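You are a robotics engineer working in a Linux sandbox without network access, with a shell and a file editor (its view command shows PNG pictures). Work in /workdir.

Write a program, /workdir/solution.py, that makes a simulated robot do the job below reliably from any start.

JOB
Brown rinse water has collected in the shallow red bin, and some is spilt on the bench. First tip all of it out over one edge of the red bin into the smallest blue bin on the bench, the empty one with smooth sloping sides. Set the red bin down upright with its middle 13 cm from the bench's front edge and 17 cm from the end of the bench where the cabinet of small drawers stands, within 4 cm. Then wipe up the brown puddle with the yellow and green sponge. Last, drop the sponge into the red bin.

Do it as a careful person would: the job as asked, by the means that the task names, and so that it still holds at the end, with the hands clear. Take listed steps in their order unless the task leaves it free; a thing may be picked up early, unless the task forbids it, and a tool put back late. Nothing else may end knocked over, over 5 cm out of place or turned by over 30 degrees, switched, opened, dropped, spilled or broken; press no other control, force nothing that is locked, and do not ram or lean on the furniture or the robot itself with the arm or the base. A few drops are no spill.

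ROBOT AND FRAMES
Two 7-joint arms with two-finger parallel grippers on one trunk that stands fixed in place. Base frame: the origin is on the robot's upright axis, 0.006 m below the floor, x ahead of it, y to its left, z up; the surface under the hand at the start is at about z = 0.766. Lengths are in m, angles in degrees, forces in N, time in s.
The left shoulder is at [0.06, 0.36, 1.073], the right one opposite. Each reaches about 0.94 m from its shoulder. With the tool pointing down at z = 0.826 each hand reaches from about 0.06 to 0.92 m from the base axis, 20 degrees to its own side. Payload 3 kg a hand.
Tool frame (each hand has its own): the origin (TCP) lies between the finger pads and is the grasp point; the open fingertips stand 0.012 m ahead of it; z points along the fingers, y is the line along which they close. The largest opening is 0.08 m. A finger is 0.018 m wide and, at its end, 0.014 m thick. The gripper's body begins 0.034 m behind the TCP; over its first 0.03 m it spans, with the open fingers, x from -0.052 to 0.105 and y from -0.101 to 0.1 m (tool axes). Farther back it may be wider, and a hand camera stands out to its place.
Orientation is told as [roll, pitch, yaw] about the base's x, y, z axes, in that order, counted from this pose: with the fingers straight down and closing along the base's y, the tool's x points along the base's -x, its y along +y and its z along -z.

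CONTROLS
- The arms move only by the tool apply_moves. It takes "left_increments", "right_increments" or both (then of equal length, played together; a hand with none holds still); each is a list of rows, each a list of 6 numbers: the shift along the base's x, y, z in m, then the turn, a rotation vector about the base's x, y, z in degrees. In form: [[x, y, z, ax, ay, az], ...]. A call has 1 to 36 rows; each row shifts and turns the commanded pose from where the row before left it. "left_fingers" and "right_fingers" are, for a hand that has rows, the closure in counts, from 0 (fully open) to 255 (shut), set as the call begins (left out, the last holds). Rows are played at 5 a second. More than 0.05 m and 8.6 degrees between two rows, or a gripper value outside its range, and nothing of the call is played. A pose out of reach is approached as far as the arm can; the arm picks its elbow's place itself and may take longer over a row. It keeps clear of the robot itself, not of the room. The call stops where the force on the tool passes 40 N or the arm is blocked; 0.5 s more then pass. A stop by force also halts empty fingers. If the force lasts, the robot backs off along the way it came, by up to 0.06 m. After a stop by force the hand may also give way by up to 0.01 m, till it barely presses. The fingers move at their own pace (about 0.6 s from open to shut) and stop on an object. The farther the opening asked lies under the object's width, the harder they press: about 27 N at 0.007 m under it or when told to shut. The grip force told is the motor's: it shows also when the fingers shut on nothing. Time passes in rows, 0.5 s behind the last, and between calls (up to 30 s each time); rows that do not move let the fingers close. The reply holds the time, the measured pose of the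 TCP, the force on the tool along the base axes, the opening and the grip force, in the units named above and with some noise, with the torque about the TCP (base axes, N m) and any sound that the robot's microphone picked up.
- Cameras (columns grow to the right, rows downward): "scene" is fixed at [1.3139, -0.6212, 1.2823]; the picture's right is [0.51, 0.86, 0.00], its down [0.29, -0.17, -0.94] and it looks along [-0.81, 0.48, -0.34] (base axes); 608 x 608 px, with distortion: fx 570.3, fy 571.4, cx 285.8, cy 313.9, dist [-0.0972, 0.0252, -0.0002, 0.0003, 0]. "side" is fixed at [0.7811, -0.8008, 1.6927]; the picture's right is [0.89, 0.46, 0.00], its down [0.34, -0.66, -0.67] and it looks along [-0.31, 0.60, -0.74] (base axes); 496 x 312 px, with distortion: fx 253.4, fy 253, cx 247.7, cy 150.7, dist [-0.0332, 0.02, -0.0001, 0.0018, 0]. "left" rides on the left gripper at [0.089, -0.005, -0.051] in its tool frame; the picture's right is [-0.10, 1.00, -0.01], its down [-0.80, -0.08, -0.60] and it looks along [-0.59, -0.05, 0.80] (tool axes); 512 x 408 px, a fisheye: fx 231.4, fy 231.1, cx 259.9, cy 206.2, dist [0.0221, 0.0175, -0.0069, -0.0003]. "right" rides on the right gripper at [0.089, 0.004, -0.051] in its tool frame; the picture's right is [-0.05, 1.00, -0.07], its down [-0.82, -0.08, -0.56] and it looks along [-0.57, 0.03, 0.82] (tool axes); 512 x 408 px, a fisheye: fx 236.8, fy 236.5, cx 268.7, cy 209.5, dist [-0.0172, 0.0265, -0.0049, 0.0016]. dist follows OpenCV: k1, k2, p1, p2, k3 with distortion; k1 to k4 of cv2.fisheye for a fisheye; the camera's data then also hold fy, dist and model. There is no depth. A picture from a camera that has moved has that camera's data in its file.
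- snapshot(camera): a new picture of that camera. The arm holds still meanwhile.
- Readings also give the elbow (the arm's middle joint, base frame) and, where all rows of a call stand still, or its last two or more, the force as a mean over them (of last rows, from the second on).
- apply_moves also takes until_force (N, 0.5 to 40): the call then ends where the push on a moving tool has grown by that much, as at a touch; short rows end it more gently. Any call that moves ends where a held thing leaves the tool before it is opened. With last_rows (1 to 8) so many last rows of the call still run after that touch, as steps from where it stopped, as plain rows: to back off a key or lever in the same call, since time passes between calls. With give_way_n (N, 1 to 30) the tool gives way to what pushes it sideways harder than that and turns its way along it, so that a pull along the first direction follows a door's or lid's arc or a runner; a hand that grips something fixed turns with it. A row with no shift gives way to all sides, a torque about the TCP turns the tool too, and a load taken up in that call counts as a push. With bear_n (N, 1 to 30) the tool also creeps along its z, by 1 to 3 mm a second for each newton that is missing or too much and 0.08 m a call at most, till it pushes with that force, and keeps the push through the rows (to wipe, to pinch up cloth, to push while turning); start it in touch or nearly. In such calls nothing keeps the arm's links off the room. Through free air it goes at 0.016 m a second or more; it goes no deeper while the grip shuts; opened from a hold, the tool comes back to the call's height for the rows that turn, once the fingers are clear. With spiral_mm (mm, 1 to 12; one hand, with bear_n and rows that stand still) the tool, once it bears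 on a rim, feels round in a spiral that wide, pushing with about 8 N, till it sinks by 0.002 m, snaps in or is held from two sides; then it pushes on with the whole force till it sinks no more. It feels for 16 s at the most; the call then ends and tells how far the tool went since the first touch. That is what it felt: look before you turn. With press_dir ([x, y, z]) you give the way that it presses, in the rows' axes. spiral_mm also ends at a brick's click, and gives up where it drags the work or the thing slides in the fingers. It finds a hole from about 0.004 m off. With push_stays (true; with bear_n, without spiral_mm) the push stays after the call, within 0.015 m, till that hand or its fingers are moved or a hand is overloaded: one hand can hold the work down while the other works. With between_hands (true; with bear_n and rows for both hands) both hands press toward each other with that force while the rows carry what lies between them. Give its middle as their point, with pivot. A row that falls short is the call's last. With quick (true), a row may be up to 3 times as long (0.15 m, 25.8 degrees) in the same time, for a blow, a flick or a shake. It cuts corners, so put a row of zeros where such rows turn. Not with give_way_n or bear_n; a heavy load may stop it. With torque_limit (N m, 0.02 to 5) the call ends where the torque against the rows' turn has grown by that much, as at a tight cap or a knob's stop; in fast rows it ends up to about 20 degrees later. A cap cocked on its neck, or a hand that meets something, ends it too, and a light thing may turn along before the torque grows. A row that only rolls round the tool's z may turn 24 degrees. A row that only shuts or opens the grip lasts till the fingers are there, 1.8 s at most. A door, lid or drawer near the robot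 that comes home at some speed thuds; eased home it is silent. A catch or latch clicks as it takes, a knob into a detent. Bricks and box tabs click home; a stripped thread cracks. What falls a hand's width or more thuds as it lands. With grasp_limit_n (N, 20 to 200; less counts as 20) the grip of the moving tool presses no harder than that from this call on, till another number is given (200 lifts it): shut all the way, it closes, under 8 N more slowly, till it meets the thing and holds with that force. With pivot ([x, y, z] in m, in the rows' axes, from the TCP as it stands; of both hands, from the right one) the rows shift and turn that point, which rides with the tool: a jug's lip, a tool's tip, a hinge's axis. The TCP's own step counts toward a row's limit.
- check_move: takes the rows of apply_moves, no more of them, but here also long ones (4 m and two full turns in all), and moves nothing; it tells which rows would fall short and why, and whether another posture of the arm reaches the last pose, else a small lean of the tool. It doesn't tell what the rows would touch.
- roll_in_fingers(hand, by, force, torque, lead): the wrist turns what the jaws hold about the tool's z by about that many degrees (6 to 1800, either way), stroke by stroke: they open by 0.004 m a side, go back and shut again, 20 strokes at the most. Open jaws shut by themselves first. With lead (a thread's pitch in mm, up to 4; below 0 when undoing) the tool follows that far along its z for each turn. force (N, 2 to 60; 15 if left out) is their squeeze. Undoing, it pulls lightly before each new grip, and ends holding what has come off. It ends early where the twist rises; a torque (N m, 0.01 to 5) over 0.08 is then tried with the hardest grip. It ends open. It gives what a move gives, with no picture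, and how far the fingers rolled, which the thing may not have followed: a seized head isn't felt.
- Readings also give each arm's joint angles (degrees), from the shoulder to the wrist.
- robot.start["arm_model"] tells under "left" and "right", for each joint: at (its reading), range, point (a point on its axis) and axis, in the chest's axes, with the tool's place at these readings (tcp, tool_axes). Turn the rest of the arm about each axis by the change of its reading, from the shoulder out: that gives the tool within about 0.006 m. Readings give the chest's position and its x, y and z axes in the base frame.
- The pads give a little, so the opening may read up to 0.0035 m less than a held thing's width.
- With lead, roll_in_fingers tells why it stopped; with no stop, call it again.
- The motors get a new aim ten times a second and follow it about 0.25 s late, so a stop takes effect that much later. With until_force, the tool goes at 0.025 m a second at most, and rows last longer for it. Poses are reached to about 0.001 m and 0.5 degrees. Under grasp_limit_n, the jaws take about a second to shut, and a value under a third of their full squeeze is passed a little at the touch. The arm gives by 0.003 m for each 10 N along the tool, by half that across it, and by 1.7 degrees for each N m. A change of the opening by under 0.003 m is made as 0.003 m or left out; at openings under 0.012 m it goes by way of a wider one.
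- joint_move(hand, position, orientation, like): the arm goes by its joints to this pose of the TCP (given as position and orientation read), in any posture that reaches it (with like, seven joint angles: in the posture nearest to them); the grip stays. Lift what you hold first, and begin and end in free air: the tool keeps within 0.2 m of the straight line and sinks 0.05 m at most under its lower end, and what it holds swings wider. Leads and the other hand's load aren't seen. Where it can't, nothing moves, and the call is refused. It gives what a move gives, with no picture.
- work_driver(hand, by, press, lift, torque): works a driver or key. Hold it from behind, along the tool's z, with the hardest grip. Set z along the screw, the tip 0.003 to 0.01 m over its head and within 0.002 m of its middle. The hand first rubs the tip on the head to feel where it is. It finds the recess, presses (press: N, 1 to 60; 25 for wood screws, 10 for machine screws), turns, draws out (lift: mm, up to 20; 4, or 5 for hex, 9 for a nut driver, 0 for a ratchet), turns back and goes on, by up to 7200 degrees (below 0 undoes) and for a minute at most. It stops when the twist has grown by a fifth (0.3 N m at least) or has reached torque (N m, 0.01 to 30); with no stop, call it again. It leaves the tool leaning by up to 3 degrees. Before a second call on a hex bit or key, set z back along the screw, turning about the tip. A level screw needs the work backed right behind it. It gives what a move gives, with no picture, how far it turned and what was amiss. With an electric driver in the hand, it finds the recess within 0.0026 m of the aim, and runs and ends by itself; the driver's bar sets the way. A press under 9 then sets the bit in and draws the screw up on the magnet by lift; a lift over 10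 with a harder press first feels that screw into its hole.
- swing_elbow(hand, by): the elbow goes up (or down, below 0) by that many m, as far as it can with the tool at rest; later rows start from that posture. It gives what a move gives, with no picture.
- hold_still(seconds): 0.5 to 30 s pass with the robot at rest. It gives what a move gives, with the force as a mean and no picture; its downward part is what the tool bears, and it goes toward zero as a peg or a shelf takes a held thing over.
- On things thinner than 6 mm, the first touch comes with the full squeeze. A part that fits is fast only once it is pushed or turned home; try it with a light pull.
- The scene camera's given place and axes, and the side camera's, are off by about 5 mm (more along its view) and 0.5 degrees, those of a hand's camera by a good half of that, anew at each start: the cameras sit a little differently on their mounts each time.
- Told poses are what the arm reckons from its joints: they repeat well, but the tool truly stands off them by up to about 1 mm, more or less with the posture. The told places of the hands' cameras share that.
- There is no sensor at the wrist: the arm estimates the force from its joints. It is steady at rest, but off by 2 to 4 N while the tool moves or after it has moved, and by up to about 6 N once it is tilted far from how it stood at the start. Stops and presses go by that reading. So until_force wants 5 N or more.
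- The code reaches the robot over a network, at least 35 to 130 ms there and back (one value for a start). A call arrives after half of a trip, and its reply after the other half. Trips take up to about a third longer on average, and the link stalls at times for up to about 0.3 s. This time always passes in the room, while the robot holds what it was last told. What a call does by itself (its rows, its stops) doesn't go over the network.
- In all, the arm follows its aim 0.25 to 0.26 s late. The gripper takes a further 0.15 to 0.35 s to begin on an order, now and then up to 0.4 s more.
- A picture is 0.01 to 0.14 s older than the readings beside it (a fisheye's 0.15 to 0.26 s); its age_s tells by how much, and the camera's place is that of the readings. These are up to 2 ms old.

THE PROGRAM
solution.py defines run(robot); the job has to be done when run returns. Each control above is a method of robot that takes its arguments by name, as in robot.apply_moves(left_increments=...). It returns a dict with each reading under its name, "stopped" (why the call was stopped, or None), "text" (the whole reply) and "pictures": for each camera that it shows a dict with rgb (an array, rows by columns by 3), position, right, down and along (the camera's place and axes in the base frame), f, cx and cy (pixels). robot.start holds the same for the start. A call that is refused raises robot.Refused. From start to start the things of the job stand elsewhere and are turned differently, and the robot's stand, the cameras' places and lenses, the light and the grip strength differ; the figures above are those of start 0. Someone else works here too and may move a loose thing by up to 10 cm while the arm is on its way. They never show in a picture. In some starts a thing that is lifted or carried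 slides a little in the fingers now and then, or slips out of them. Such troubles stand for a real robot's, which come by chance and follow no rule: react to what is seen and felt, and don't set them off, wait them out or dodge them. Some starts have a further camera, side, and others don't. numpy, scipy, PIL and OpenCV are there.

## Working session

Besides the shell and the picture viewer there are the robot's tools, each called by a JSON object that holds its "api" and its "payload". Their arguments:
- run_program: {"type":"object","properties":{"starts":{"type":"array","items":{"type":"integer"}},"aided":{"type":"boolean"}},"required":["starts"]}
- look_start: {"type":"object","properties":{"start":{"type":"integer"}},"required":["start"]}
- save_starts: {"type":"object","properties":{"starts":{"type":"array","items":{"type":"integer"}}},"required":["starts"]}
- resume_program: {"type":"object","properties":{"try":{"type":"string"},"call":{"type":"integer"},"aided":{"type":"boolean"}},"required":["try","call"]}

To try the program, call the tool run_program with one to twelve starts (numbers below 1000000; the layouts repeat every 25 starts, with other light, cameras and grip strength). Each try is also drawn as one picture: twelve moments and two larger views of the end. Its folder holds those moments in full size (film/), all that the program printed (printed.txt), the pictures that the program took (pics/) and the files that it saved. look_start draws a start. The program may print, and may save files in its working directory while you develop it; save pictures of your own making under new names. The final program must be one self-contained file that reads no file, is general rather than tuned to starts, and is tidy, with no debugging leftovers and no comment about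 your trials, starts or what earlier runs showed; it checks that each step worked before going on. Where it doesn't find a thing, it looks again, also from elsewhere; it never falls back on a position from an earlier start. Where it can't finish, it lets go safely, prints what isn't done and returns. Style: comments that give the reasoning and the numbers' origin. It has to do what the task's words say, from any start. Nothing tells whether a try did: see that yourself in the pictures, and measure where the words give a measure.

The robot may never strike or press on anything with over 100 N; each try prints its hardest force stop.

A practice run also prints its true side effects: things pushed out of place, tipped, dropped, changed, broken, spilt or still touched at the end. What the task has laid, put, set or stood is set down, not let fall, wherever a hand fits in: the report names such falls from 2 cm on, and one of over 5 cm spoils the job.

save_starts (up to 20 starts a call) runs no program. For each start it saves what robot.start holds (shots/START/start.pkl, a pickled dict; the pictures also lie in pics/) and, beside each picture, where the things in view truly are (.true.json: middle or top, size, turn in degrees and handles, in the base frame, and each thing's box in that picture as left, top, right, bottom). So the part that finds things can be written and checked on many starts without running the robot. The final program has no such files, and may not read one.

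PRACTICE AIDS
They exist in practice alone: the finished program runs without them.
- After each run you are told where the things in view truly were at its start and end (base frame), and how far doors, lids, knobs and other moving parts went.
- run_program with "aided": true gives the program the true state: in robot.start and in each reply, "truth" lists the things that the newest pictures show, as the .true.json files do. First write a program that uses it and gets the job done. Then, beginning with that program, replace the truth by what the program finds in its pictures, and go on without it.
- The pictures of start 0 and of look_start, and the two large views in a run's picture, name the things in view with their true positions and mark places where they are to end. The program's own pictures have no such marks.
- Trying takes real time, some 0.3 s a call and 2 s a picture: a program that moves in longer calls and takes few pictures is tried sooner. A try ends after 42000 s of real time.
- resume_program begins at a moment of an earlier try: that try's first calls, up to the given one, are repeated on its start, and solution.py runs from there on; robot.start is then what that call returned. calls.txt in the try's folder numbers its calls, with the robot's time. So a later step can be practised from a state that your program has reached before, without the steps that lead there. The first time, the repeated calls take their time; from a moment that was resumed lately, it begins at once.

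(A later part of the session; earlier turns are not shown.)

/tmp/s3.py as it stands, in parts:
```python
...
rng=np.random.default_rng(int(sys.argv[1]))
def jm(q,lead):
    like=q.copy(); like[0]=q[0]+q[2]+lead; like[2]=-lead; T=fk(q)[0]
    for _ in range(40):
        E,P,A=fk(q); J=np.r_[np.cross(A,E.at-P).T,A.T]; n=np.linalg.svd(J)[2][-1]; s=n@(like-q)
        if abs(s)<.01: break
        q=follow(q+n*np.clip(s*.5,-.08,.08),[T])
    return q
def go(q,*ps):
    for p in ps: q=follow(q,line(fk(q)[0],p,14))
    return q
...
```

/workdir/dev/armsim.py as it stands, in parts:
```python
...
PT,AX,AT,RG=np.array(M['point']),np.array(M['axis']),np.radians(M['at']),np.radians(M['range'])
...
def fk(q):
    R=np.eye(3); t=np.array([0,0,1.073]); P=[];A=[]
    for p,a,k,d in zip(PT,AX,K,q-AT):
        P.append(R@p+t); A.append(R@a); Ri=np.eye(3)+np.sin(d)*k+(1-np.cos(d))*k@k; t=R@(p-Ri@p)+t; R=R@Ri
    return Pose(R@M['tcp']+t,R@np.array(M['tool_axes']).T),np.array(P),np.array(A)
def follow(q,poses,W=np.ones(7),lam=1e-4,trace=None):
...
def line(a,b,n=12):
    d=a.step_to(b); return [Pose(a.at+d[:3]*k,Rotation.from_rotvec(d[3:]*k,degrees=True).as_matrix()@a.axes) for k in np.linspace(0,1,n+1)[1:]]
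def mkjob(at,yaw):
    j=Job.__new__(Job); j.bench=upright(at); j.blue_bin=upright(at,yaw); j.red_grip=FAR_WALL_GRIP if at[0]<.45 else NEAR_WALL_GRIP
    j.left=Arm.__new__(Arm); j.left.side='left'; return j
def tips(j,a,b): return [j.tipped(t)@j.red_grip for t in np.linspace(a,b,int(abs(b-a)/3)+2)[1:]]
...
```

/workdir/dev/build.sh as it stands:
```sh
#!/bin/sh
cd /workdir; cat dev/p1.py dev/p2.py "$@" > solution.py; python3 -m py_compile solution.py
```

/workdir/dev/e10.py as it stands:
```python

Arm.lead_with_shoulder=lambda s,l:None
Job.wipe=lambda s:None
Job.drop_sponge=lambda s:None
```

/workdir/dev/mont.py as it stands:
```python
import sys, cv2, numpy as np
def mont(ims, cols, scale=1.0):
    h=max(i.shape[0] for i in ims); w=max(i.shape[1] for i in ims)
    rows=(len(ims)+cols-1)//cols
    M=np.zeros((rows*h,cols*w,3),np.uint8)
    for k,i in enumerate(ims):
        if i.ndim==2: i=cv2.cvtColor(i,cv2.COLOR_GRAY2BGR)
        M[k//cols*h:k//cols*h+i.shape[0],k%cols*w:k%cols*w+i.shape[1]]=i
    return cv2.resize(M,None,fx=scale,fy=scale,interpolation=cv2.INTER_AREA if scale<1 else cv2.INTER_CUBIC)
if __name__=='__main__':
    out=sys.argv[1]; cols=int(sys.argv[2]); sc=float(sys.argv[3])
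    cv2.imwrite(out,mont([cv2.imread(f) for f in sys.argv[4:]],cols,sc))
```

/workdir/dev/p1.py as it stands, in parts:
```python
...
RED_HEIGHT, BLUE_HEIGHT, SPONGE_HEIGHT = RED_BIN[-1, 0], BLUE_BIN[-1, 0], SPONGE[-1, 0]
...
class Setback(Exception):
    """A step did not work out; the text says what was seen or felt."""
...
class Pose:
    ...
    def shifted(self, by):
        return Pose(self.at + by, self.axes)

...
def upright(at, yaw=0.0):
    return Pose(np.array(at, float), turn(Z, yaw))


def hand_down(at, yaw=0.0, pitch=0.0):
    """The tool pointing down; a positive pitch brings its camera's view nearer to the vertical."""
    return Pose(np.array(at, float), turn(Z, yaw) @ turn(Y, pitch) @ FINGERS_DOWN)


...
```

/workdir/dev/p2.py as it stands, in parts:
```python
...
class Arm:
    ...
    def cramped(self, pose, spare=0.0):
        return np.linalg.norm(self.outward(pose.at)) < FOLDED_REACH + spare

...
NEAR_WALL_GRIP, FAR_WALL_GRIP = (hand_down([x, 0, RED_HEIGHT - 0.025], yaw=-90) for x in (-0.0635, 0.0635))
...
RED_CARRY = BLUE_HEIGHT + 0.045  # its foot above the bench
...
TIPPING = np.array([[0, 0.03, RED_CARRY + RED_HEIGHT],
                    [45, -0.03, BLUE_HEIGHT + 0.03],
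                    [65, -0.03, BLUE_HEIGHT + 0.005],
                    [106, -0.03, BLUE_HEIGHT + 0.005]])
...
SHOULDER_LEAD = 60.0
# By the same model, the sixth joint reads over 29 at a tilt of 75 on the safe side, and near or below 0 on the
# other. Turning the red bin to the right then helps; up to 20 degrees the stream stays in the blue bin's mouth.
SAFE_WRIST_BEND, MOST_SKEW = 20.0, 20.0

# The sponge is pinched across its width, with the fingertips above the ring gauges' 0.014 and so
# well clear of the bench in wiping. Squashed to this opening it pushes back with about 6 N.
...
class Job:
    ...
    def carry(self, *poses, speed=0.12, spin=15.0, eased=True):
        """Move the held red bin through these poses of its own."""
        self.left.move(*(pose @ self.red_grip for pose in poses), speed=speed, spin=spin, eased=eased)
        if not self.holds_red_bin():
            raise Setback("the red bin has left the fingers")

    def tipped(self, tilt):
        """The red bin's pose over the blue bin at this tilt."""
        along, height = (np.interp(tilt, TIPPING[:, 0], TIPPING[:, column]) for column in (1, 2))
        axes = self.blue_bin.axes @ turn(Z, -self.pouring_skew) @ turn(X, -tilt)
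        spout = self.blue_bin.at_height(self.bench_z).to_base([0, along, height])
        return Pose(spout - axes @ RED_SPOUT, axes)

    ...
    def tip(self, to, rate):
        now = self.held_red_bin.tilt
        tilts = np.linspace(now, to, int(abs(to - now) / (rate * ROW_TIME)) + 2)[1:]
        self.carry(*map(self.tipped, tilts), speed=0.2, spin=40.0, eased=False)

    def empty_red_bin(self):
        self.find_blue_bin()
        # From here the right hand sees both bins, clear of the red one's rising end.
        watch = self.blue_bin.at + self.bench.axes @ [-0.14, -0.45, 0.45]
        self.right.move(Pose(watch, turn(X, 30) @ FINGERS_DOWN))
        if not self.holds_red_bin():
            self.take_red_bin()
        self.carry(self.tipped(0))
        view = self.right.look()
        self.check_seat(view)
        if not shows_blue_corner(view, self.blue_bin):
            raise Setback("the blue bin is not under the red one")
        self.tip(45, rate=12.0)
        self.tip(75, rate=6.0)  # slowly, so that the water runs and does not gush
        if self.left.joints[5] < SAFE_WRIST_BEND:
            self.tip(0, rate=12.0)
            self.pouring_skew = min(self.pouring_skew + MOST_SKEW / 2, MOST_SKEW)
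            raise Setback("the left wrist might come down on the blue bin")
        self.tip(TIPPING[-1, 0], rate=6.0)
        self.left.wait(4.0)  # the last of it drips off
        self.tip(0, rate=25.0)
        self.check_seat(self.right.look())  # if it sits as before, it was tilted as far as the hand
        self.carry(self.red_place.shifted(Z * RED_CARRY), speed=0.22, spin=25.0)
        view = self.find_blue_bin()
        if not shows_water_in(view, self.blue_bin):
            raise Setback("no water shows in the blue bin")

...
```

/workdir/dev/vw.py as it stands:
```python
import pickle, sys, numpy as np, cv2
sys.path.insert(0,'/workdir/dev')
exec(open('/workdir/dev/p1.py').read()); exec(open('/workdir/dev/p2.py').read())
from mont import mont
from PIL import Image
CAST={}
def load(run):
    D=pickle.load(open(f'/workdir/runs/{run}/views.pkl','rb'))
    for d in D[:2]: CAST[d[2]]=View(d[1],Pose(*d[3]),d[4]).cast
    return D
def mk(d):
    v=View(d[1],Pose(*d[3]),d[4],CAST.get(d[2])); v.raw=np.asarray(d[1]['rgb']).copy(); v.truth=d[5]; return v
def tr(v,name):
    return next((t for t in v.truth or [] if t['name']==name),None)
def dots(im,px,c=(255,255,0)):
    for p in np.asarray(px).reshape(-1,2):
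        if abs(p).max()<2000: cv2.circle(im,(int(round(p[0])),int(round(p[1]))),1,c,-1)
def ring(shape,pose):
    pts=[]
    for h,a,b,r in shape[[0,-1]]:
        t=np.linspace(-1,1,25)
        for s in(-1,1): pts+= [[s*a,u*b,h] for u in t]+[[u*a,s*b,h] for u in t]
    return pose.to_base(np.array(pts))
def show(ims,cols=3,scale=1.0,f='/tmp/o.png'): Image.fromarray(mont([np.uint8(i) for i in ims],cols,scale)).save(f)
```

```bash
cd /workdir; sed -n '40,200p' runs/048_start20/log.txt | grep -v fit_shape | cut -c1-250; grep -n "def shows_same_red" -A48 dev/p1.py
```

```text
27 empty>take snap left view 7
      TRUE red reject bin [0.582, 0.38, 0.788] 94.0 0
28 t=50.3 (6) empty>take l [0.5214, 0.3763, 0.9752] [-0.2, 0.2, -85.4] F [0.4, 0.5, -4.2] w 0.003 g 26.4 q [-4, -7, 2, 142, 0, 45, -88]  
29 empty>take>check_seat snap left view 8
      TRUE red reject bin [0.584, 0.381, 0.961] 94.0 1
30 t=57.9 (10) empty l [0.5657, -0.1311, 0.9772] [0.2, 0.0, -77.8] F [-0.6, 0.3, -2.5] w 0.003 g 27.0 q [29, 34, 20, 86, -12, 62, -27]  
31 empty snap right view 9
      TRUE red reject bin [0.627, -0.118, 0.963] 102.0 0
32 empty>check_seat snap left view 10
      TRUE red reject bin [0.628, -0.118, 0.963] 102.0 0
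33 t=62.6 (17) empty>tip l [0.5727, -0.1653, 0.9959] [-0.8, -44.9, -76.9] F [-0.7, -0.1, -2.9] w 0.003 g 26.8 q [1, 36, 48, 109, 15, 10, -56]  
34 t=68.4 (83) empty>tip l [0.5609, -0.1073, 1.0199] [0.9, -75.3, -78.5] F [-0.5, -1.7, -4.1] w 0.003 g 27.4 q [-31, 73, 81, 126, 2, -14, -78]  
35 t=75.4 (146) empty>tip l [0.5657, -0.1309, 0.9765] [0.3, 0.3, -77.9] F [0.8, -0.5, -2.8] w 0.003 g 27.0 q [31, 34, 17, 86, -11, 62, -28]  
36 t=76.2 (28) make_safe l [0.5656, -0.131, 0.9765] [0.3, 0.4, -77.9] F [0.6, -0.8, -3.2] w 0.003 g 26.9 q [31, 34, 17, 86, -11, 62, -27]  
37 t=83.7 (194) make_safe l [0.5216, 0.3759, 0.9762] [-0.1, 0.0, -85.1] F [0.4, -0.1, -3.4] w 0.003 g 27.2 q [-2, -7, 0, 142, 0, 45, -87]  
38 t=86.8 (54) empty>find_blue_bin r [0.6036, -0.0551, 1.1711] [0.1, 20.0, -0.1] F [-0.8, 1.0, 2.3] w 0.0796 g 0.0 q [19, 27, 10, 64, 5, 106, 30]  
39 empty>find_blue_bin snap right view 11
      TRUE red reject bin [0.584, 0.383, 0.959] 95.0 10
    find_blue_bin ('[0.6025, -0.0047, 0.7508] yaw 12.2 tilt 0.0', None)
40 t=89.8 (46) empty r [0.4604, -0.4542, 1.2015] [30.1, -0.1, 0.2] F [-0.7, 1.2, 0.0] w 0.0796 g 0.1 q [-3, -22, -20, 122, 21, 90, -23]  
41 t=97.0 (157) empty l [0.5382, -0.123, 0.9758] [-0.1, -0.4, -88.1] F [-1.5, 0.5, -2.5] w 0.003 g 27.3 q [29, 29, 20, 94, -11, 59, -36]  
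42 empty snap right view 12
      TRUE red reject bin [0.601, -0.119, 0.959] 92.0 11
43 empty>check_seat snap left view 13
44 t=104.5 (108) empty>check_seat>set_down l [0.5216, 0.3757, 0.976] [-0.3, 0.2, -85.2] F [-0.2, -0.1, -1.3] w 0.003 g 26.8 q [-2, -7, 0, 142, 0, 45, -87]  
45 t=106.5 (30) empty>check_seat>set_down l [0.5215, 0.3764, 0.8461] [0.3, 0.0, -85.1] F [-0.3, 0.6, -2.2] w 0.003 g 27.0 q [-2, 11, 0, 145, 0, 24, -87]  
46 t=110.4 (60) empty>check_seat>set_down l [0.5214, 0.3754, 0.8057] [0.1, -0.3, -85.0] F [0.1, 0.7, -0.4] w 0.003 g 26.7 q [-3, 17, 1, 144, 0, 18, -87] STOP stopped in row 16 (left hand): the force on the tool changed by as much as was asked; the co
47 t=111.6 (25) empty>check_seat>set_down l [0.5216, 0.3756, 0.8057] [-0.3, 0.0, -85.5] F [0.1, 0.1, -0.7] w 0.03 g 0.1 q [-2, 17, 0, 144, 0, 19, -87]  
48 t=113.6 (38) empty>check_seat>set_down l [0.5213, 0.3763, 0.9719] [-0.2, 0.0, -85.5] F [0.3, -0.2, -0.6] w 0.03 g 0.1 q [-3, -6, 1, 142, 0, 44, -88]  
49 t=116.7 (59) empty>find_blue_bin r [0.6031, -0.0542, 1.1696] [-0.1, 20.0, 0.0] F [-0.4, 2.2, 0.7] w 0.0796 g 0.1 q [20, 27, 9, 65, 5, 106, 29]  
50 empty>find_blue_bin snap right view 14
      TRUE red reject bin [0.585, 0.38, 0.788] 95.0 0
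    find_blue_bin ('[0.6021, -0.0052, 0.7509] yaw 12.2 tilt 0.0', None)
51 t=119.6 (56) empty r [0.4599, -0.4553, 1.2011] [30.0, 0.0, 0.1] F [0.8, 3.1, 0.0] w 0.0796 g 0.0 q [-4, -22, -19, 122, 21, 90, -24]  
52 t=123.0 (64) empty>take>aim_at>find l [0.5854, 0.3803, 1.0506] [0.3, 27.9, 0.3] F [0.6, 0.3, -0.6] w 0.03 g 0.0 q [-2, 15, 0, 99, -1, 94, -1]  
53 empty>take>aim_at>find snap left view 15
54 t=126.6 (67) empty>take>aim_at l [0.583, 0.4313, 1.0064] [0.0, 0.3, -84.9] F [-1.2, 0.1, 0.2] w 0.03 g 0.1 q [-9, 1, 1, 128, 0, 52, -92]  
55 empty>take>aim_at snap left view 16
56 t=127.6 (17) empty>take>aim_at l [0.5831, 0.4311, 1.0064] [0.0, 0.3, -84.8] F [-1.2, 0.2, 0.1] w 0.03 g 0.0 q [-9, 1, 1, 128, 0, 52, -92]  
57 t=129.0 (28) empty>take>aim_at l [0.521, 0.3747, 0.8532] [0.2, -0.3, -84.7] F [1.4, 0.0, 0.2] w 0.03 g 0.0 q [-6, 10, 4, 145, -1, 25, -86]  
58 empty>take>aim_at snap left view 17
59 t=132.0 (61) empty>take l [0.5214, 0.3747, 0.8013] [-0.3, 0.0, -84.7] F [0.5, -0.2, -0.6] w 0.03 g 0.0 q [-5, 18, 3, 144, -3, 18, -85]  
60 empty>take snap left view 18
61 t=133.4 (26) empty>take>centre_wall l [0.5214, 0.3748, 0.8014] [-0.3, 0.0, -84.7] F [0.5, -0.2, -0.7] w 0.011 g 0.0 q [-5, 18, 3, 144, -3, 18, -85]  
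62 t=135.6 (43) empty>take>centre_wall l [0.5134, 0.374, 0.8013] [-0.3, 0.0, -84.7] F [1.7, 0.0, -0.5] w 0.0112 g 0.2 q [-5, 17, 3, 145, -3, 18, -85]  
63 t=136.8 (24) empty>take>centre_wall l [0.5176, 0.3748, 0.8013] [-0.3, 0.0, -84.7] F [0.0, -0.2, -0.7] w 0.011 g 0.0 q [-5, 18, 3, 144, -3, 18, -85]  
64 t=137.7 (16) empty>take>centre_wall l [0.5171, 0.3748, 0.8014] [-0.3, 0.0, -84.7] F [0.0, -0.4, -0.5] w 0.011 g 0.0 q [-5, 18, 3, 144, -3, 18, -85]  
65 t=138.9 (24) empty>take l [0.5172, 0.3741, 0.8017] [-0.1, 0.0, -84.7] F [0.9, -1.4, -0.3] w 0.003 g 27.1 q [-5, 18, 3, 145, -3, 18, -85]  
66 empty>take snap left view 19
      TRUE red reject bin [0.58, 0.38, 0.788] 95.0 0
67 t=143.2 (92) empty>take l [0.5211, 0.3742, 0.9763] [-0.2, 0.2, -84.7] F [1.2, 0.1, -3.0] w 0.003 g 27.2 q [-6, -7, 4, 142, 0, 45, -87]  
68 empty>take>check_seat snap left view 20
      TRUE red reject bin [0.584, 0.381, 0.96] 95.0 5
69 t=150.6 (134) empty l [0.5383, -0.1231, 0.9755] [0.2, 0.0, -87.8] F [-0.2, 0.3, -3.6] w 0.003 g 27.4 q [26, 30, 23, 93, -13, 59, -35]  
70 empty snap right view 21
      TRUE red reject bin [0.601, -0.119, 0.96] 92.0 5
71 empty>check_seat snap left view 22
72 t=155.3 (90) empty>tip l [0.5487, -0.157, 0.9967] [0.2, -45.0, -88.3] F [0.5, -0.3, -1.9] w 0.003 g 27.1 q [-4, 35, 54, 111, 22, 17, -71]  
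73 t=160.9 (104) empty>tip l [0.5474, -0.099, 1.0199] [-0.6, -75.3, -86.9] F [1.1, -2.0, -3.1] w 0.003 g 26.3 q [-35, 71, 85, 125, 23, 0, -100]  
74 t=168.0 (106) empty>tip l [0.5384, -0.1225, 0.9764] [-0.2, 0.2, -87.7] F [0.2, 0.9, -2.6] w 0.003 g 27.2 q [27, 30, 22, 93, -13, 60, -35]  
75 t=168.8 (13) make_safe l [0.5384, -0.123, 0.9769] [-0.2, 0.3, -87.8] F [0.4, 0.3, -1.5] w 0.003 g 27.0 q [27, 30, 22, 93, -13, 60, -35]  
76 t=176.0 (146) make_safe l [0.5211, 0.3739, 0.9771] [-0.1, -0.1, -84.6] F [0.6, -0.4, -2.0] w 0.003 g 27.4 q [-4, -7, 2, 142, 1, 45, -87]  
77 t=179.2 (58) empty>find_blue_bin r [0.6021, -0.0548, 1.1715] [0.0, 20.0, -0.2] F [0.3, 1.9, 0.1] w 0.0796 g 0.1 q [19, 27, 11, 65, 5, 106, 30]  
78 empty>find_blue_bin snap right view 23
      TRUE red reject bin [0.584, 0.378, 0.959] 95.0 9
    find_blue_bin ('[0.6034, -0.0048, 0.7508] yaw 12.2 tilt 0.0', None)
79 t=182.3 (50) empty r [0.4604, -0.4541, 1.2009] [30.1, -0.2, 0.2] F [-1.0, 1.4, 0.1] w 0.0796 g 0.1 q [-6, -22, -17, 122, 22, 90, -24]  
80 t=189.3 (123) empty l [0.5146, -0.1108, 0.9769] [0.2, -0.2, -97.9] F [0.1, -0.7, -4.5] w 0.003 g 26.9 q [26, 25, 23, 100, -12, 56, -45]  
81 empty snap right view 24
      TRUE red reject bin [0.577, -0.123, 0.959] 82.0 13
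82 empty>check_seat snap left view 25
83 t=194.0 (60) empty>tip l [0.5305, -0.1442, 0.9967] [-0.1, -44.5, -97.8] F [-0.8, -0.2, -2.2] w 0.003 g 27.1 q [-3, 31, 51, 111, 32, 27, -86]  
84 t=199.8 (91) empty>tip l [0.5385, -0.0871, 1.0189] [-0.2, -75.5, -97.6] F [0.5, -1.4, -7.8] w 0.003 g 27.2 q [-34, 54, 78, 120, 52, 24, -121]  
85 t=205.6 (172) empty>tip l [0.5493, -0.0088, 1.0326] [-180.0, -74.4, 82.2] F [1.4, -1.3, -2.8] w 0.0034 g 29.1 q [-49, 77, 81, 123, 54, 40, -138]  
86 t=210.3 (140) empty l [0.5494, -0.0088, 1.0336] [179.0, -74.2, 83.1] F [1.4, -1.8, -4.2] w 0.0032 g 22.9 q [-49, 78, 81, 123, 54, 40, -138]  
87 t=215.3 (157) empty>tip l [0.514, -0.1105, 0.9756] [0.1, -0.1, -97.5] F [0.7, -1.4, -1.3] w 0.003 g 27.2 q [25, 25, 24, 101, -12, 56, -44]  
88 empty snap right view 26
      TRUE red reject bin [0.581, -0.088, 0.961] 82.0 10
      TRUE small blue parts bin [0.596, -0.016, 0.815] -79.0 0
89 empty>check_seat snap left view 27
      TRUE red reject bin [0.581, -0.089, 0.961] 82.0 10
90 t=222.6 (203) empty>check_seat>set_down l [0.5215, 0.3749, 0.976] [0.0, 0.1, -84.8] F [1.0, -1.2, -1.2] w 0.003 g 26.7 q [-4, -7, 2, 142, 0, 45, -87]  
91 t=224.6 (60) empty>check_seat>set_down l [0.5216, 0.3739, 0.8458] [0.0, 0.1, -84.8] F [0.6, -0.1, -1.7] w 0.003 g 27.5 q [-4, 11, 2, 145, -1, 24, -86]  
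92 t=228.3 (105) empty>check_seat>set_down l [0.5211, 0.3738, 0.8073] [0.0, -0.4, -84.8] F [0.4, -0.7, 1.2] w 0.003 g 26.7 q [-4, 17, 2, 144, -1, 19, -86] STOP stopped in row 16 (left hand): the force on the tool changed by as much as was asked; the 
93 t=229.6 (36) empty>check_seat>set_down l [0.5217, 0.3748, 0.8073] [0.1, -0.4, -84.8] F [0.6, -0.3, 0.4] w 0.03 g 0.1 q [-5, 17, 2, 144, -1, 19, -86]  
94 t=231.6 (42) empty>check_seat>set_down l [0.5216, 0.3743, 0.9708] [0.0, -0.4, -84.8] F [0.5, -0.4, -0.7] w 0.03 g 0.1 q [-5, -6, 3, 142, 1, 44, -87]  
real 3602
360:def shows_same_red(before, after):
361-    """Whether the red bin has kept its place in the picture of the hand that holds it. Sliding down, it
362-    looks smaller: by 1.5 % after 0.005, by over 10 % when it hangs at the fingertips."""
363-    was, now = blobs(before.red, 10000), ndimage.binary_fill_holes(after.red)  # not its glow on the scale
364-    return bool(was) and ndimage.binary_opening(was[0] & ~now, iterations=2).sum() < 0.05 * was[0].sum()
365-
366-
367-def sponge_mask(view, bench, top):
368-    """Against the bench the scourer is (-0.2, -0.23) and the foam (0.45, -0.7). They are kept apart,
369-    since a narrow strip of foam beside the scourer looks like the puddle."""
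370-    redder, bluer = view.against_bench(bench)
371-    if top == "yellow":
372-        return (redder > 0.2) & (bluer < -0.4) & ~view.red
373-    return (redder < -0.04) & (bluer < -0.06) & (redder + bluer < -0.19)
374-
375-
376-def sight_sponge(view, bench, top):
377-    return sight(view, sponge_mask(view, bench, top), SPONGE_TOPS[top], bench.at[2])
378-
379-
380-def sponge_outline(view, bench, top):
381-    """The sponge from just above it: only the half nearer the camera, as the other one turns grey."""
382-    found = blobs(sponge_mask(view, bench, top), 2000)
383-    rays = view.outline(found[0]) if found else np.empty((0, 3))
384-    rays = rays[view.tool.to_local(view.on_plane(rays, bench.at[2] + SPONGE_HEIGHT))[:, 0] > 0.018]
385-    return Sighting(view, rays) if len(rays) > 30 else None
386-
387-
388-def find_blue_bin(view, bench):
389-    """The blue bin of the small size, or None. In a picture it runs into the crate behind it, so only
390-    its front and ends are asked to border on other colours. It has to show whole, lest half a crate be
391-    taken for it."""
392-    blue = ndimage.binary_fill_holes(view.blue)
393-    cell = 0.005
394-    cells = bench.to_base(grid(np.arange(-0.2, 0.5, cell), np.arange(-1.3, 0.05, cell), BLUE_HEIGHT))
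395-    pixels = view.pixels(cells)
396-    plan = np.float32(sample(view.clear & ~view.red, pixels) * np.where(sample(blue, pixels), 1, -1))
397-    span = np.arange(-60, 61) * cell
398-    near = upright(view.camera.at, bench.yaw).at_height(bench.at[2])  # for the perspective
399-    patch = near.to_base(grid(span, span, BLUE_HEIGHT))
400-    best = (0.0, None)
401-    for yaw in range(-40, 41, 4):
402-        pose = near @ upright([0, 0, 0], yaw)
403-        beside = covers(view, BLUE_BIN, pose, patch)
404-        inside = beside < 0
405-        edge = inside & (beside > -10)
406-        around = ~inside & (beside < 10) & (pose.to_local(patch)[..., 0] < 0.05)
407-        pattern = np.float32(inside / inside.sum() + edge / edge.sum() - 2 * around / around.sum()) / 4
408-        scores = cv2.filter2D(plan, -1, pattern, borderType=cv2.BORDER_CONSTANT)
```

```bash
cd /workdir; python3 - <<'EOF'
exec(open('/workdir/dev/vw.py').read())
D=load('048_start20')
show([np.asarray(D[i][1]['rgb']) for i in (9,12,15,21,24,26)],3,0.85)
EOF
cat > /tmp/s4.py <<'EOF'
__name__='x'
src=open('/tmp/s3.py').read(); exec(src[:src.index('out=[]')])
out=[]
for i in range(200):
    bx=rng.uniform(.35,.65); by=rng.uniform(-.13,.1); byaw=rng.uniform(-14,15); rx=bx+rng.uniform(-.05,.05); ry=by+rng.uniform(.35,.5); ryaw=rng.uniform(-25,30)
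    j=mkjob([bx,by,.766],byaw); red=upright([rx,ry,.766],ryaw); j.red_grip=FAR_WALL_GRIP if j.left.cramped(red@NEAR_WALL_GRIP,.04) else NEAR_WALL_GRIP
    q0=go(AT.copy(),hand_down([rng.uniform(.45,.56),rng.uniform(.2,.38),1.23]))
    q0=go(q0,hand_down([.6,.55,1.116],pitch=25),hand_down([bx-.03,by+.43,1.066],pitch=28),red@hand_down([0,.05,RED_HEIGHT+.18],-90))
    for lead in (None,30,45,60):
        q=q0 if lead is None else jm(q0,np.radians(lead)); got=np.degrees(q[2])
        j.blue_bin=upright([bx,by,.766],byaw)
        q=go(q,(red@j.red_grip).shifted(Z*.05),red@j.red_grip,red.shifted(Z*RED_CARRY)@j.red_grip,j.tipped(0)@j.red_grip); q3=np.degrees(q[2])
        q=follow(q,tips(j,0,75)); plain=fk(follow(q,tips(j,75,106)))[1][5][2]-.766; q6=np.degrees(q[5]); skew=0
        while np.degrees(q[5])<20 and skew<20:
            skew+=5; j.blue_bin=upright([bx,by,.766],byaw-skew); q=follow(q,line(fk(q)[0],j.tipped(75)@j.red_grip,4))
        q6b=np.degrees(q[5]); q=follow(q,tips(j,75,106))
        out.append([lead or 0,got,q3,q6,plain,skew,q6b,fk(q)[1][5][2]-.766])
np.save('/tmp/md%s.npy'%sys.argv[1],out)
EOF
(python3 /tmp/s4.py 1 & python3 /tmp/s4.py 2; wait); python3 -c "
import numpy as np
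R=np.r_[np.load('/tmp/md1.npy'),np.load('/tmp/md2.npy')]
for l in (0,30,45,60):
    S=R[R[:,0]==l]; print(l,'got %.0f..%.0f'%(S[:,1].min(),S[:,1].max()),'q3 at 0 %.0f..%.0f'%(S[:,2].min(),S[:,2].max()),'q6 min %.0f'%S[:,3].min(),'bad plain',(S[:,4]<.22).sum(),'skews',[int((S[:,5]==k).sum()) for k in (0,5,10,15,20)],'bad after',(S[:,7]<.22).sum())
B=R[R[:,4]<.22]; print('bad: q3 at 0 min',B[:,2].min(),'q6 max',B[:,3].max(),'lead got min',B[:,1].min())
"
```

```text
Traceback (most recent call last):
  File "/tmp/s4.py", line 12, in <module>
    q=go(q,(red@j.red_grip).shifted(Z*.05),red@j.red_grip,red.shifted(Z*RED_CARRY)@j.red_grip,j.tipped(0)@j.red_grip); q3=np.degrees(q[2])
                                                                                              ~~~~~~~~^^^
  File "<string>", line 338, in tipped
AttributeError: 'Job' object has no attribute 'pouring_skew'
Traceback (most recent call last):
  File "/tmp/s4.py", line 12, in <module>
    q=go(q,(red@j.red_grip).shifted(Z*.05),red@j.red_grip,red.shifted(Z*RED_CARRY)@j.red_grip,j.tipped(0)@j.red_grip); q3=np.degrees(q[2])
                                                                                              ~~~~~~~~^^^
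  File "<string>", line 338, in tipped
AttributeError: 'Job' object has no attribute 'pouring_skew'
Traceback (most recent call last):
  File "<string>", line 3, in <module>
    R=np.r_[np.load('/tmp/md1.npy'),np.load('/tmp/md2.npy')]
            ~~~~~~~^^^^^^^^^^^^^^^^
FileNotFoundError: [Errno 2] No such file or directory: '/tmp/md1.npy'
```

View /tmp/o.png

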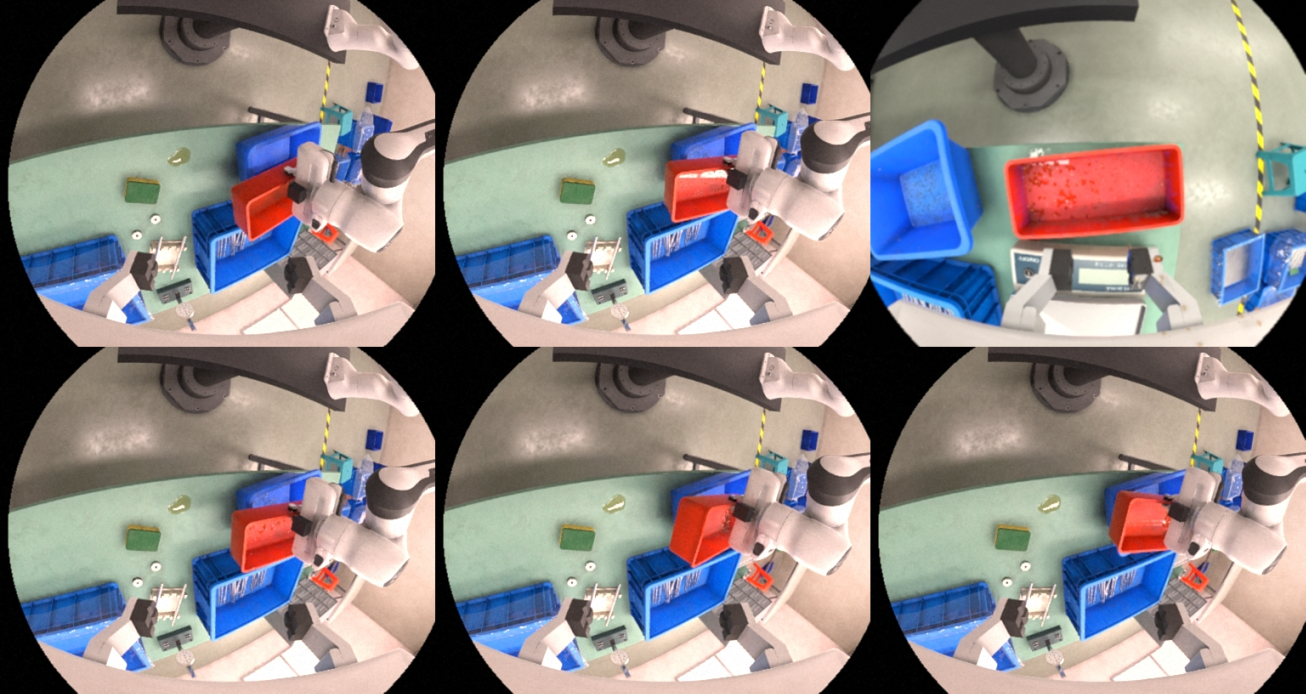

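```bash
cd /workdir; sed -i 's/j=Job.__new__(Job); j.bench/j=Job.__new__(Job); j.pouring_skew=0; j.bench/' dev/armsim.py
(python3 /tmp/s4.py 1 & python3 /tmp/s4.py 2; wait); python3 -c "
import numpy as np
R=np.r_[np.load('/tmp/md1.npy'),np.load('/tmp/md2.npy')]
for l in (0,30,45,60):
    S=R[R[:,0]==l]; print(l,'got %.0f..%.0f'%(S[:,1].min(),S[:,1].max()),'q3 at 0 %.0f..%.0f'%(S[:,2].min(),S[:,2].max()),'q6 min %.0f'%S[:,3].min(),'bad plain',(S[:,4]<.22).sum(),'skews',[int((S[:,5]==k).sum()) for k in (0,5,10,15,20)],'bad after',(S[:,7]<.22).sum())
B=R[R[:,4]<.22]; print('bad: q3 at 0 min',np.sort(B[:,2])[:8].round(),'q6 max',B[:,3].max(),'lead got min',np.sort(B[:,1])[:8].round())
"
```

```text
0 got -43..6 q3 at 0 -12..30 q6 min -33 bad plain 75 skews [240, 18, 18, 22, 102] bad after 3
30 got -37..-22 q3 at 0 -12..32 q6 min -33 bad plain 22 skews [366, 4, 2, 1, 27] bad after 3
45 got -45..-30 q3 at 0 -30..19 q6 min -33 bad plain 1 skews [397, 0, 0, 0, 3] bad after 2
60 got -60..-36 q3 at 0 -90..11 q6 min 30 bad plain 0 skews [400, 0, 0, 0, 0] bad after 0
bad: q3 at 0 min [-8. -8. -6. -5. -4. -2. -1.  0.] q6 max -9.880914778820365 lead got min [-43. -30. -30. -30. -29. -29. -29. -29.]
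```

```bash
cd /workdir; sed -i 's/while np.degrees(q\[5\])<20 and/while np.degrees(q[5])<0 and/' /tmp/s4.py
(python3 /tmp/s4.py 1 & python3 /tmp/s4.py 2; wait); python3 -c "
import numpy as np
R=np.r_[np.load('/tmp/md1.npy'),np.load('/tmp/md2.npy')]
for l in (0,30,45,60):
    S=R[R[:,0]==l]; print(l,'bad plain',(S[:,4]<.22).sum(),'skews',[int((S[:,5]==k).sum()) for k in (0,5,10,15,20)],'given up',(S[:,6]<0).sum(),'missed',((S[:,7]<.22)&(S[:,6]>=0)).sum())
"
python3 - <<'EOF'
s=open('dev/p2.py').read()
a=s.index("# By the same model, the sixth joint"); b=s.index("# The sponge is pinched across")
s=s[:a]+"MOST_SKEW = 20.0  # of the red bin against the blue one: the stream then still falls within the mouth\n\n"+s[b:]
a=s.index("        if self.left.joints[5] < SAFE_WRIST_BEND"); b=s.index("        self.tip(TIPPING[-1, 0], rate=6.0)")
s=s[:a]+"        self.keep_wrist_on_top(75)\n"+s[b:]
s=s.replace('''    def empty_red_bin(self):
''','''    def keep_wrist_on_top(self, tilt):
        """By the arm's model, the wrist only rolls under the hand if the sixth joint is by now bent back past
        -10 degrees. Turning the red bin to the right about its spout straightens that joint."""
        while self.left.joints[5] < 0:
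            if self.pouring_skew >= MOST_SKEW:
                raise Setback("the left wrist would come down on the blue bin")
            self.pouring_skew += 5
            self.carry(self.tipped(tilt), spin=8.0)

    def empty_red_bin(self):
''')
open('dev/p2.py','w').write(s)
EOF
sed -n 148,160p dev/p2.py; awk 'length>120' dev/p2.py; sh dev/build.sh dev/dbg.py dev/e10.py
```

```text
0 bad plain 75 skews [294, 23, 22, 22, 39] given up 17 missed 0
30 bad plain 22 skews [376, 1, 1, 5, 17] given up 13 missed 0
45 bad plain 1 skews [397, 0, 0, 0, 3] given up 3 missed 0
60 bad plain 0 skews [400, 0, 0, 0, 0] given up 0 missed 0
TIPPING = np.array([[0, 0.03, RED_CARRY + RED_HEIGHT],
                    [45, -0.03, BLUE_HEIGHT + 0.03],
                    [65, -0.03, BLUE_HEIGHT + 0.005],
                    [106, -0.03, BLUE_HEIGHT + 0.005]])
# In tipping, the tool swings past the forearm's line. If the elbow has trailed on the way to the blue bin,
# the wrist may then roll under the hand, where it would press on the rim at full tilt. By the arm's
# model, this lead of the shoulder keeps the tool 15 degrees or more to the safe side of that line.
SHOULDER_LEAD = 60.0
MOST_SKEW = 20.0  # of the red bin against the blue one: the stream then still falls within the mouth

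# The sponge is pinched across its width, with the fingertips above the ring gauges' 0.014 and so
# well clear of the bench in wiping. Squashed to this opening it pushes back with about 6 N.
SPONGE_GRIP_HEIGHT, SPONGE_OPENING = FINGERTIP + 0.016, 0.036
```

{"api": "run_program", "payload": {"starts": [20], "aided": true}}

```text
start 20: the program ran to its end; ended at 113 s after 54 calls; force stops 0; side effects: sponge was laid on the spill, not wiped over it; picture: runs/049_start20/film.png
truly, at the start (base frame, m): red reject bin middle [0.585, 0.38, 0.788], turned 94.0 degrees; small blue parts bin middle [0.599, -0.007, 0.815], turned -77.0 degrees; packing bench front top [0.619, -0.41, 0.75], turned -90.0 degrees; sponge middle [0.646, -0.46, 0.767]; scale power key middle [0.742, 0.252, 0.814], slid to -0.0 (shut 0.0, open 0.002); tare key middle [0.745, 0.298, 0.814], slid to -0.0 (shut 0.0, open 0.002)
truly, at the end (base frame, m): red reject bin middle [0.618, 0.398, 0.788], turned 90.0 degrees; small blue parts bin middle [0.599, -0.007, 0.815], turned -77.0 degrees; packing bench front top [0.619, -0.41, 0.75], turned -90.0 degrees; sponge middle [0.646, -0.46, 0.767]; tare key middle [0.745, 0.298, 0.814], slid to -0.0 (shut 0.0, open 0.002); scale power key middle [0.742, 0.252, 0.814], slid to -0.0 (shut 0.0, open 0.002); parts scale middle [0.85, 0.342, 0.795], turned -94.0 degrees
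truly, parts that move: scale power key slides from 0 (shut) to 2 (open) mm: -0 at the start, -0 to -0 on the way, -0 at the end; tare key slides from 0 (shut) to 2 (open) mm: -0 at the start, -0 to -0 on the way, -0 at the end
The job is done.
```

```bash
cd /workdir; grep -E "tip l|keep_wrist|TRUE red" runs/049_start20/log.txt | cut -c1-200; sh dev/build.sh; cp solution.py dev/clean_v4.py; python3 -m pyflakes solution.py 2>&1 | head; sed -n 140,360p dev/p1.py
```

```text
      TRUE red reject bin [0.585, 0.38, 0.788] 94.0 0
      TRUE red reject bin [0.581, 0.38, 0.788] 94.0 0
      TRUE red reject bin [0.584, 0.381, 0.962] 95.0 0
      TRUE red reject bin [0.628, -0.118, 0.962] 102.0 0
33 t=62.1 (18) empty>tip l [0.5727, -0.1655, 0.997] [-0.3, -44.7, -77.3] F [-0.8, 0.0, -3.9] w 0.003 g 27.0 q [2, 36, 48, 109, 15, 10, -56]  
34 t=67.9 (92) empty>tip l [0.5615, -0.1078, 1.0198] [-0.2, -75.2, -77.7] F [-0.1, -1.2, -3.6] w 0.003 g 27.2 q [-31, 73, 81, 125, 3, -13, -79]  
35 t=69.6 (43) empty>keep_wrist_on_top l [0.5542, -0.1041, 1.0195] [1.5, -75.2, -84.1] F [0.0, -0.3, -3.0] w 0.003 g 26.9 q [-33, 74, 82, 126, 1, -8, -81]  
36 t=71.4 (56) empty>keep_wrist_on_top l [0.5494, -0.0982, 1.0201] [-0.9, -75.0, -86.6] F [-0.6, -0.4, -2.7] w 0.003 g 26.9 q [-35, 74, 83, 125, 5, 0, -85]  
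37 t=73.2 (63) empty>keep_wrist_on_top l [0.5427, -0.0932, 1.0203] [0.4, -74.7, -93.6] F [-0.2, -0.9, -3.0] w 0.003 g 27.1 q [-37, 74, 83, 124, 4, 8, -86]  
38 t=79.2 (231) empty>tip l [0.5461, -0.0149, 1.0324] [-178.9, -73.8, 86.3] F [1.1, -2.8, -3.2] w 0.003 g 27.0 q [-52, 99, 87, 128, 32, 21, -128]  
40 t=89.0 (149) empty>tip l [0.5269, -0.1169, 0.9772] [-0.4, -0.2, -92.5] F [1.0, -0.3, -2.1] w 0.003 g 26.7 q [26, 28, 22, 97, -12, 58, -40]  
      TRUE red reject bin [0.59, -0.12, 0.963] 87.0 1
      TRUE red reject bin [0.617, 0.397, 0.962] 89.0 1
      TRUE red reject bin [0.618, 0.398, 0.788] 90.0 0
python3.13: No module named pyflakes
    """The mask's connected parts of at least so many cells, holes filled, the largest first."""
    labels, _ = ndimage.label(ndimage.binary_opening(mask))
    sizes = np.bincount(labels.ravel())[1:]
    return [ndimage.binary_fill_holes(labels == i + 1)
            for i in np.argsort(-sizes)[:5] if sizes[i] >= least]


class View:
    """A picture of a hand's fisheye camera, with its geometry and colour measures. Unless the camera's
    colour cast is given, it is measured in this picture, which then has to show much of the bench."""

    def __init__(self, picture, tool, opening, cast=None):
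        self.tool = tool
        axes = np.column_stack([picture["right"], picture["down"], picture["along"]])
        self.camera = Pose(np.array(picture["position"], float), axes)
        self.focal = np.array([picture["f"], picture["fy"]])
        self.centre = np.array([picture["cx"], picture["cy"]])
        self.lens = np.r_[np.asarray(picture["dist"])[::-1], 1.0]
        self.rgb = cv2.GaussianBlur(np.asarray(picture["rgb"], np.float32), (0, 0), 0.8)
        self.clear = self._clear_of_hand(opening)
        # Logs of colour ratios hardly change with light and shade; the 8 calms dark grain.
        logs = np.log(self.rgb + 8)
        tints = logs[..., [0, 2]] - logs[..., [1]]
        self.cast = self._colour_cast(tints) if cast is None else cast
        self.redness, self.blueness = cv2.split(tints - self.cast)
        # As (redness, blueness) the floor is about (0, -0.1), red plastic (1, -0.1) and blue plastic
        # (-0.45, 0.5). Sheen makes the plastic paler, while what lies in its shade takes on up to half
        # its colour. So the limit falls with the brightness.
        limit = 0.7 - 0.35 * self.rgb.max(-1) / 255
        self.red = self.redness > limit
        self.blue = self.blueness - self.redness > limit

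    def _colour_cast(self, tints):
        """By how much the greenest sixth of the well exposed pixels, the bench, is off its usual tint."""
        green = self.rgb[..., 1]
        tints = tints[self.clear & (tints[..., 1] < 0.15) & (green > 60) & (green < 250)]
        greenest = tints[np.argsort(tints.sum(1))[:len(tints) // 6]]
        return np.float32(np.median(greenest, axis=0) - BENCH_TINT)

    def _bend(self, angle):
        return np.polyval(self.lens, np.minimum(angle, 1.3) ** 2)  # holds only inside the picture

    def pixels(self, points):
        local = self.camera.to_local(points)
        off_axis = np.linalg.norm(local[..., :2], axis=-1, keepdims=True) + 1e-12
        angle = np.arctan2(off_axis, local[..., 2:])
        return self.centre + self.focal * local[..., :2] / off_axis * angle * self._bend(angle)

    def rays(self, pixels):
        flat = (pixels - self.centre) / self.focal
        angle = bent = np.linalg.norm(flat, axis=-1, keepdims=True) + 1e-12
        for _ in range(8):
            angle = bent / self._bend(angle)
        return np.concatenate([flat / bent * np.sin(angle), np.cos(angle)], -1) @ self.camera.axes.T

    def on_plane(self, rays, z):
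        reach = (z - self.camera.at[2]) / np.minimum(rays[..., 2:], -0.05)
        return self.camera.at + reach * rays

    def _clear_of_hand(self, opening):
        """The pixels inside the lens's circle (1.13 rad) that neither palm nor fingers cover."""
        rows, columns, _ = self.rgb.shape
        rays = self.rays(np.stack(np.meshgrid(np.arange(1.5, columns, 4), np.arange(1.5, rows, 4)), -1))
        clear = rays @ self.camera.axes[:, 2] > np.cos(1.07)
        rays, eye = rays @ self.tool.axes, self.tool.to_local(self.camera.at)
        clear &= rays[..., 2] > np.tan(np.radians(20)) * np.abs(rays[..., 0])  # the palm's edge
        for z in np.linspace(-0.03, FINGERTIP + 0.004, 16):  # slices of the fingers, 5 mm to spare
            hit = eye + rays * (z - eye[2]) / np.maximum(rays[..., 2:], 1e-3)
            behind_pad = np.abs(hit[..., 1]) - opening / 2
            clear &= (np.abs(hit[..., 0]) > 0.015) | (behind_pad < -0.004) | (behind_pad > 0.025 - 0.3 * z)
        clear[[0, -1]] = clear[:, [0, -1]] = False
        return cv2.resize(clear.astype(np.uint8), (columns, rows), interpolation=cv2.INTER_NEAREST) > 0

    def outline(self, blob, convex=True):
        """Rays that graze a blob's edge, placed where the colour has changed by half, so that
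        neither blur nor the blob's own threshold makes the thing look larger or smaller."""
        found, _ = cv2.findContours(blob.astype(np.uint8), cv2.RETR_EXTERNAL, cv2.CHAIN_APPROX_NONE)
        line = ndimage.gaussian_filter1d(max(found, key=len)[:, 0].astype(float), 2, axis=0, mode="wrap")
        along = np.roll(line, -2, 0) - np.roll(line, 2, 0)
        across = along[:, ::-1] * [1, -1] / (np.linalg.norm(along, axis=1, keepdims=True) + 1e-9)
        line, across = line[::3], across[::3]
        steps = np.arange(-3.5, 3.6, 0.5)
        probes = line[:, None] + steps[:, None] * across[:, None]
        colours = sample(self.rgb, probes)
        colours = colours - colours[:, -1:]
        share = (colours * colours[:, :1]).sum(-1) / ((colours[:, :1] ** 2).sum(-1) + 1e-9)
        shift = steps[0] + 0.5 * (np.clip(share, 0, 1).sum(1) - 0.5)
        rays = self.rays(line + shift[:, None] * across)
        keep = sample(self.clear, probes).all(1)
        if convex:  # then a bay in the outline is a label or a glint
            local = rays @ self.camera.axes
            flat = np.float32(local[:, :2] / local[:, 2:] * self.focal)
            hull = cv2.convexHull(flat)
            depth = np.array([cv2.pointPolygonTest(hull, point.tolist(), True) for point in flat])
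            keep &= depth * local[:, 2] ** 2 < 6
        return rays[keep]

    def against_bench(self, bench):
        """Redness and blueness less those of the bench close by, for faint contrasts."""
        near = bench.to_local(self.camera.at)[1] + np.arange(-0.3, 0.3, 0.01)
        pixels = self.pixels(bench.to_base(grid(np.arange(0.01, 0.26, 0.01), np.minimum(near, -0.01))))
        bare = sample(self.clear & ~self.blue & (self.redness < -0.05), pixels)
        if not bare.any():
            raise Setback("the bench is out of the camera's sight")
        return [ndimage.gaussian_filter(measure, 1) - np.median(sample(measure, pixels)[bare])
                for measure in (self.redness, self.blueness)]


@dataclass
class Sighting:
    view: View
    rays: np.ndarray  # along a thing's outline

    def seen_from(self, pose, mount):
        """The camera's place and the rays in that frame. mount is the camera's error on its bracket:
        a shift and a small turn (rad) in tool axes."""
        tool = self.view.tool.axes
        return (pose.to_local(self.view.camera.at + tool @ mount[:3]),
                (self.rays + np.cross(tool @ mount[3:], self.rays)) @ pose.axes)


def passes(shape, pose, sighting, mount):
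    """How far outside each level of the shape each ray passes, and how many pixels a metre is there."""
    eye, rays = sighting.seen_from(pose, mount)
    steep = np.maximum(-rays[:, 2:], 0.05)
    reach = np.maximum(eye[2] - shape[:, 0], 0.005) / steep
    beside = box_distance(eye[:2] + reach[..., None] * rays[:, None, :2], shape[:, 1:3], shape[:, 3])
    return beside, sighting.view.focal[0] * np.sqrt(steep) / reach


def misses(shape, pose, sighting, mount):
    """By how many pixels each ray passes outside the shape (below 0: cuts into it)."""
    beside, scale = passes(shape, pose, sighting, mount)
    return (beside * scale).min(1)


MOUNT_ERROR = np.array([0.003] * 3 + [0.005] * 3)  # what the hand cameras' data may be off by


@dataclass
class Fit:
    pose: Pose
    mount: np.ndarray
    share: float  # of the outline that lies within 2.5 pixels of the shape, in the worst picture

    def agrees(self, shape, sighting):
        """Whether a look from just above shows the thing's edges within 8 mm of where they should be."""
        if sighting is None:
            return False
        beside, _ = passes(shape, self.pose, sighting, self.mount)
        return np.mean(np.abs(beside.min(1)) < 0.008) > 0.85


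def fit_shape(shape, sightings, guess):
    """Fit an upright shape to its outlines in pictures of one camera. The camera's mounting error
    is fitted too: it turns with the hand and the thing doesn't, so turned views tell them apart."""
    scale = np.r_[0.1, 0.1, 0.001, 30.0, MOUNT_ERROR]  # what x, y, z, yaw and the mount may be off by

    def unpack(values):
        values = values * scale
        return upright(guess.at + values[:3], guess.yaw + values[3]), values[4:]

    def residuals(values, slack):
        pose, mount = unpack(values)
        off = np.concatenate([misses(shape, pose, each, mount) for each in sightings])
        # Cauchy loss: parts of an outline belong to labels, glints or neighbours. Neighbouring
        # edge points share their errors, so each counts as if it were good to 2 pixels only.
        return np.r_[np.sign(off) * slack * np.sqrt(np.log1p((off / slack) ** 2)) / 2, values]

    values = np.zeros(len(scale))
    for slack in (6.0, 1.5):
        values = least_squares(residuals, values, args=(slack,), max_nfev=20, ftol=1e-4).x
    pose, mount = unpack(values)
    share = min(np.mean(np.abs(misses(shape, pose, each, mount)) < 2.5) for each in sightings)
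    return Fit(upright(pose.at, (pose.yaw + 90) % 180 - 90), mount, share)


def sight(view, mask, shape, bench_z):
    """The blob of the mask that has the given shape, as (Sighting, Fit), or None."""
    height, half = shape[-1, 0], shape[-1, 1:3]
    for blob in blobs(mask, 150):
        rays = view.outline(blob)
        if len(rays) < 15:
            continue
        points = view.on_plane(rays, bench_z + height)[:, :2]
        middle, sides, angle = cv2.minAreaRect(points.astype(np.float32))
        size = np.sort(sides) / (2 * half)
        if size.min() < 0.55 or size.max() > 2.2:  # part may be hidden, or side faces add to it
            continue
        sighting = Sighting(view, rays)
        guess = upright([*middle, bench_z], angle + 90 * (sides[0] > sides[1]))
        fit = fit_shape(shape, [sighting], guess)
        if fit.share > 0.65 and abs(fit.pose.at[2] - bench_z) < 0.01:
            return sighting, fit
    return None


def red_outline(view):
    """The red bin from so close that it overfills the picture."""
    found = blobs(view.red, 10000)
    rays = view.outline(found[0]) if found else []
    return Sighting(view, rays) if len(rays) > 30 else None


def covers(view, shape, pose, points):
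    """By how many pixels the points appear outside the shape's outline (below 0: within it)."""
    rays = points.reshape(-1, 3) - view.camera.at
    rays /= np.linalg.norm(rays, axis=1, keepdims=True)
    return misses(shape, pose, Sighting(view, rays), np.zeros(6)).reshape(points.shape[:-1])


def shows_red_bin_at(view, pose):
    """Whether the red bin, which a hand may partly hide, shows within its expected outline and not
    beside it. A shift of about 0.02 is noticed."""
    points = pose.to_base(grid(np.arange(-0.2, 0.2, 0.005), np.arange(-0.28, 0.28, 0.005), RED_HEIGHT))
    red = ndimage.binary_opening(sample(view.red, view.pixels(points)))
    found, beside = blobs(red, 400), covers(view, RED_BIN, pose, points)
    return bool(found) and np.mean(beside[found[0]] > 6) < 0.02


def shows_same_red(before, after):
```

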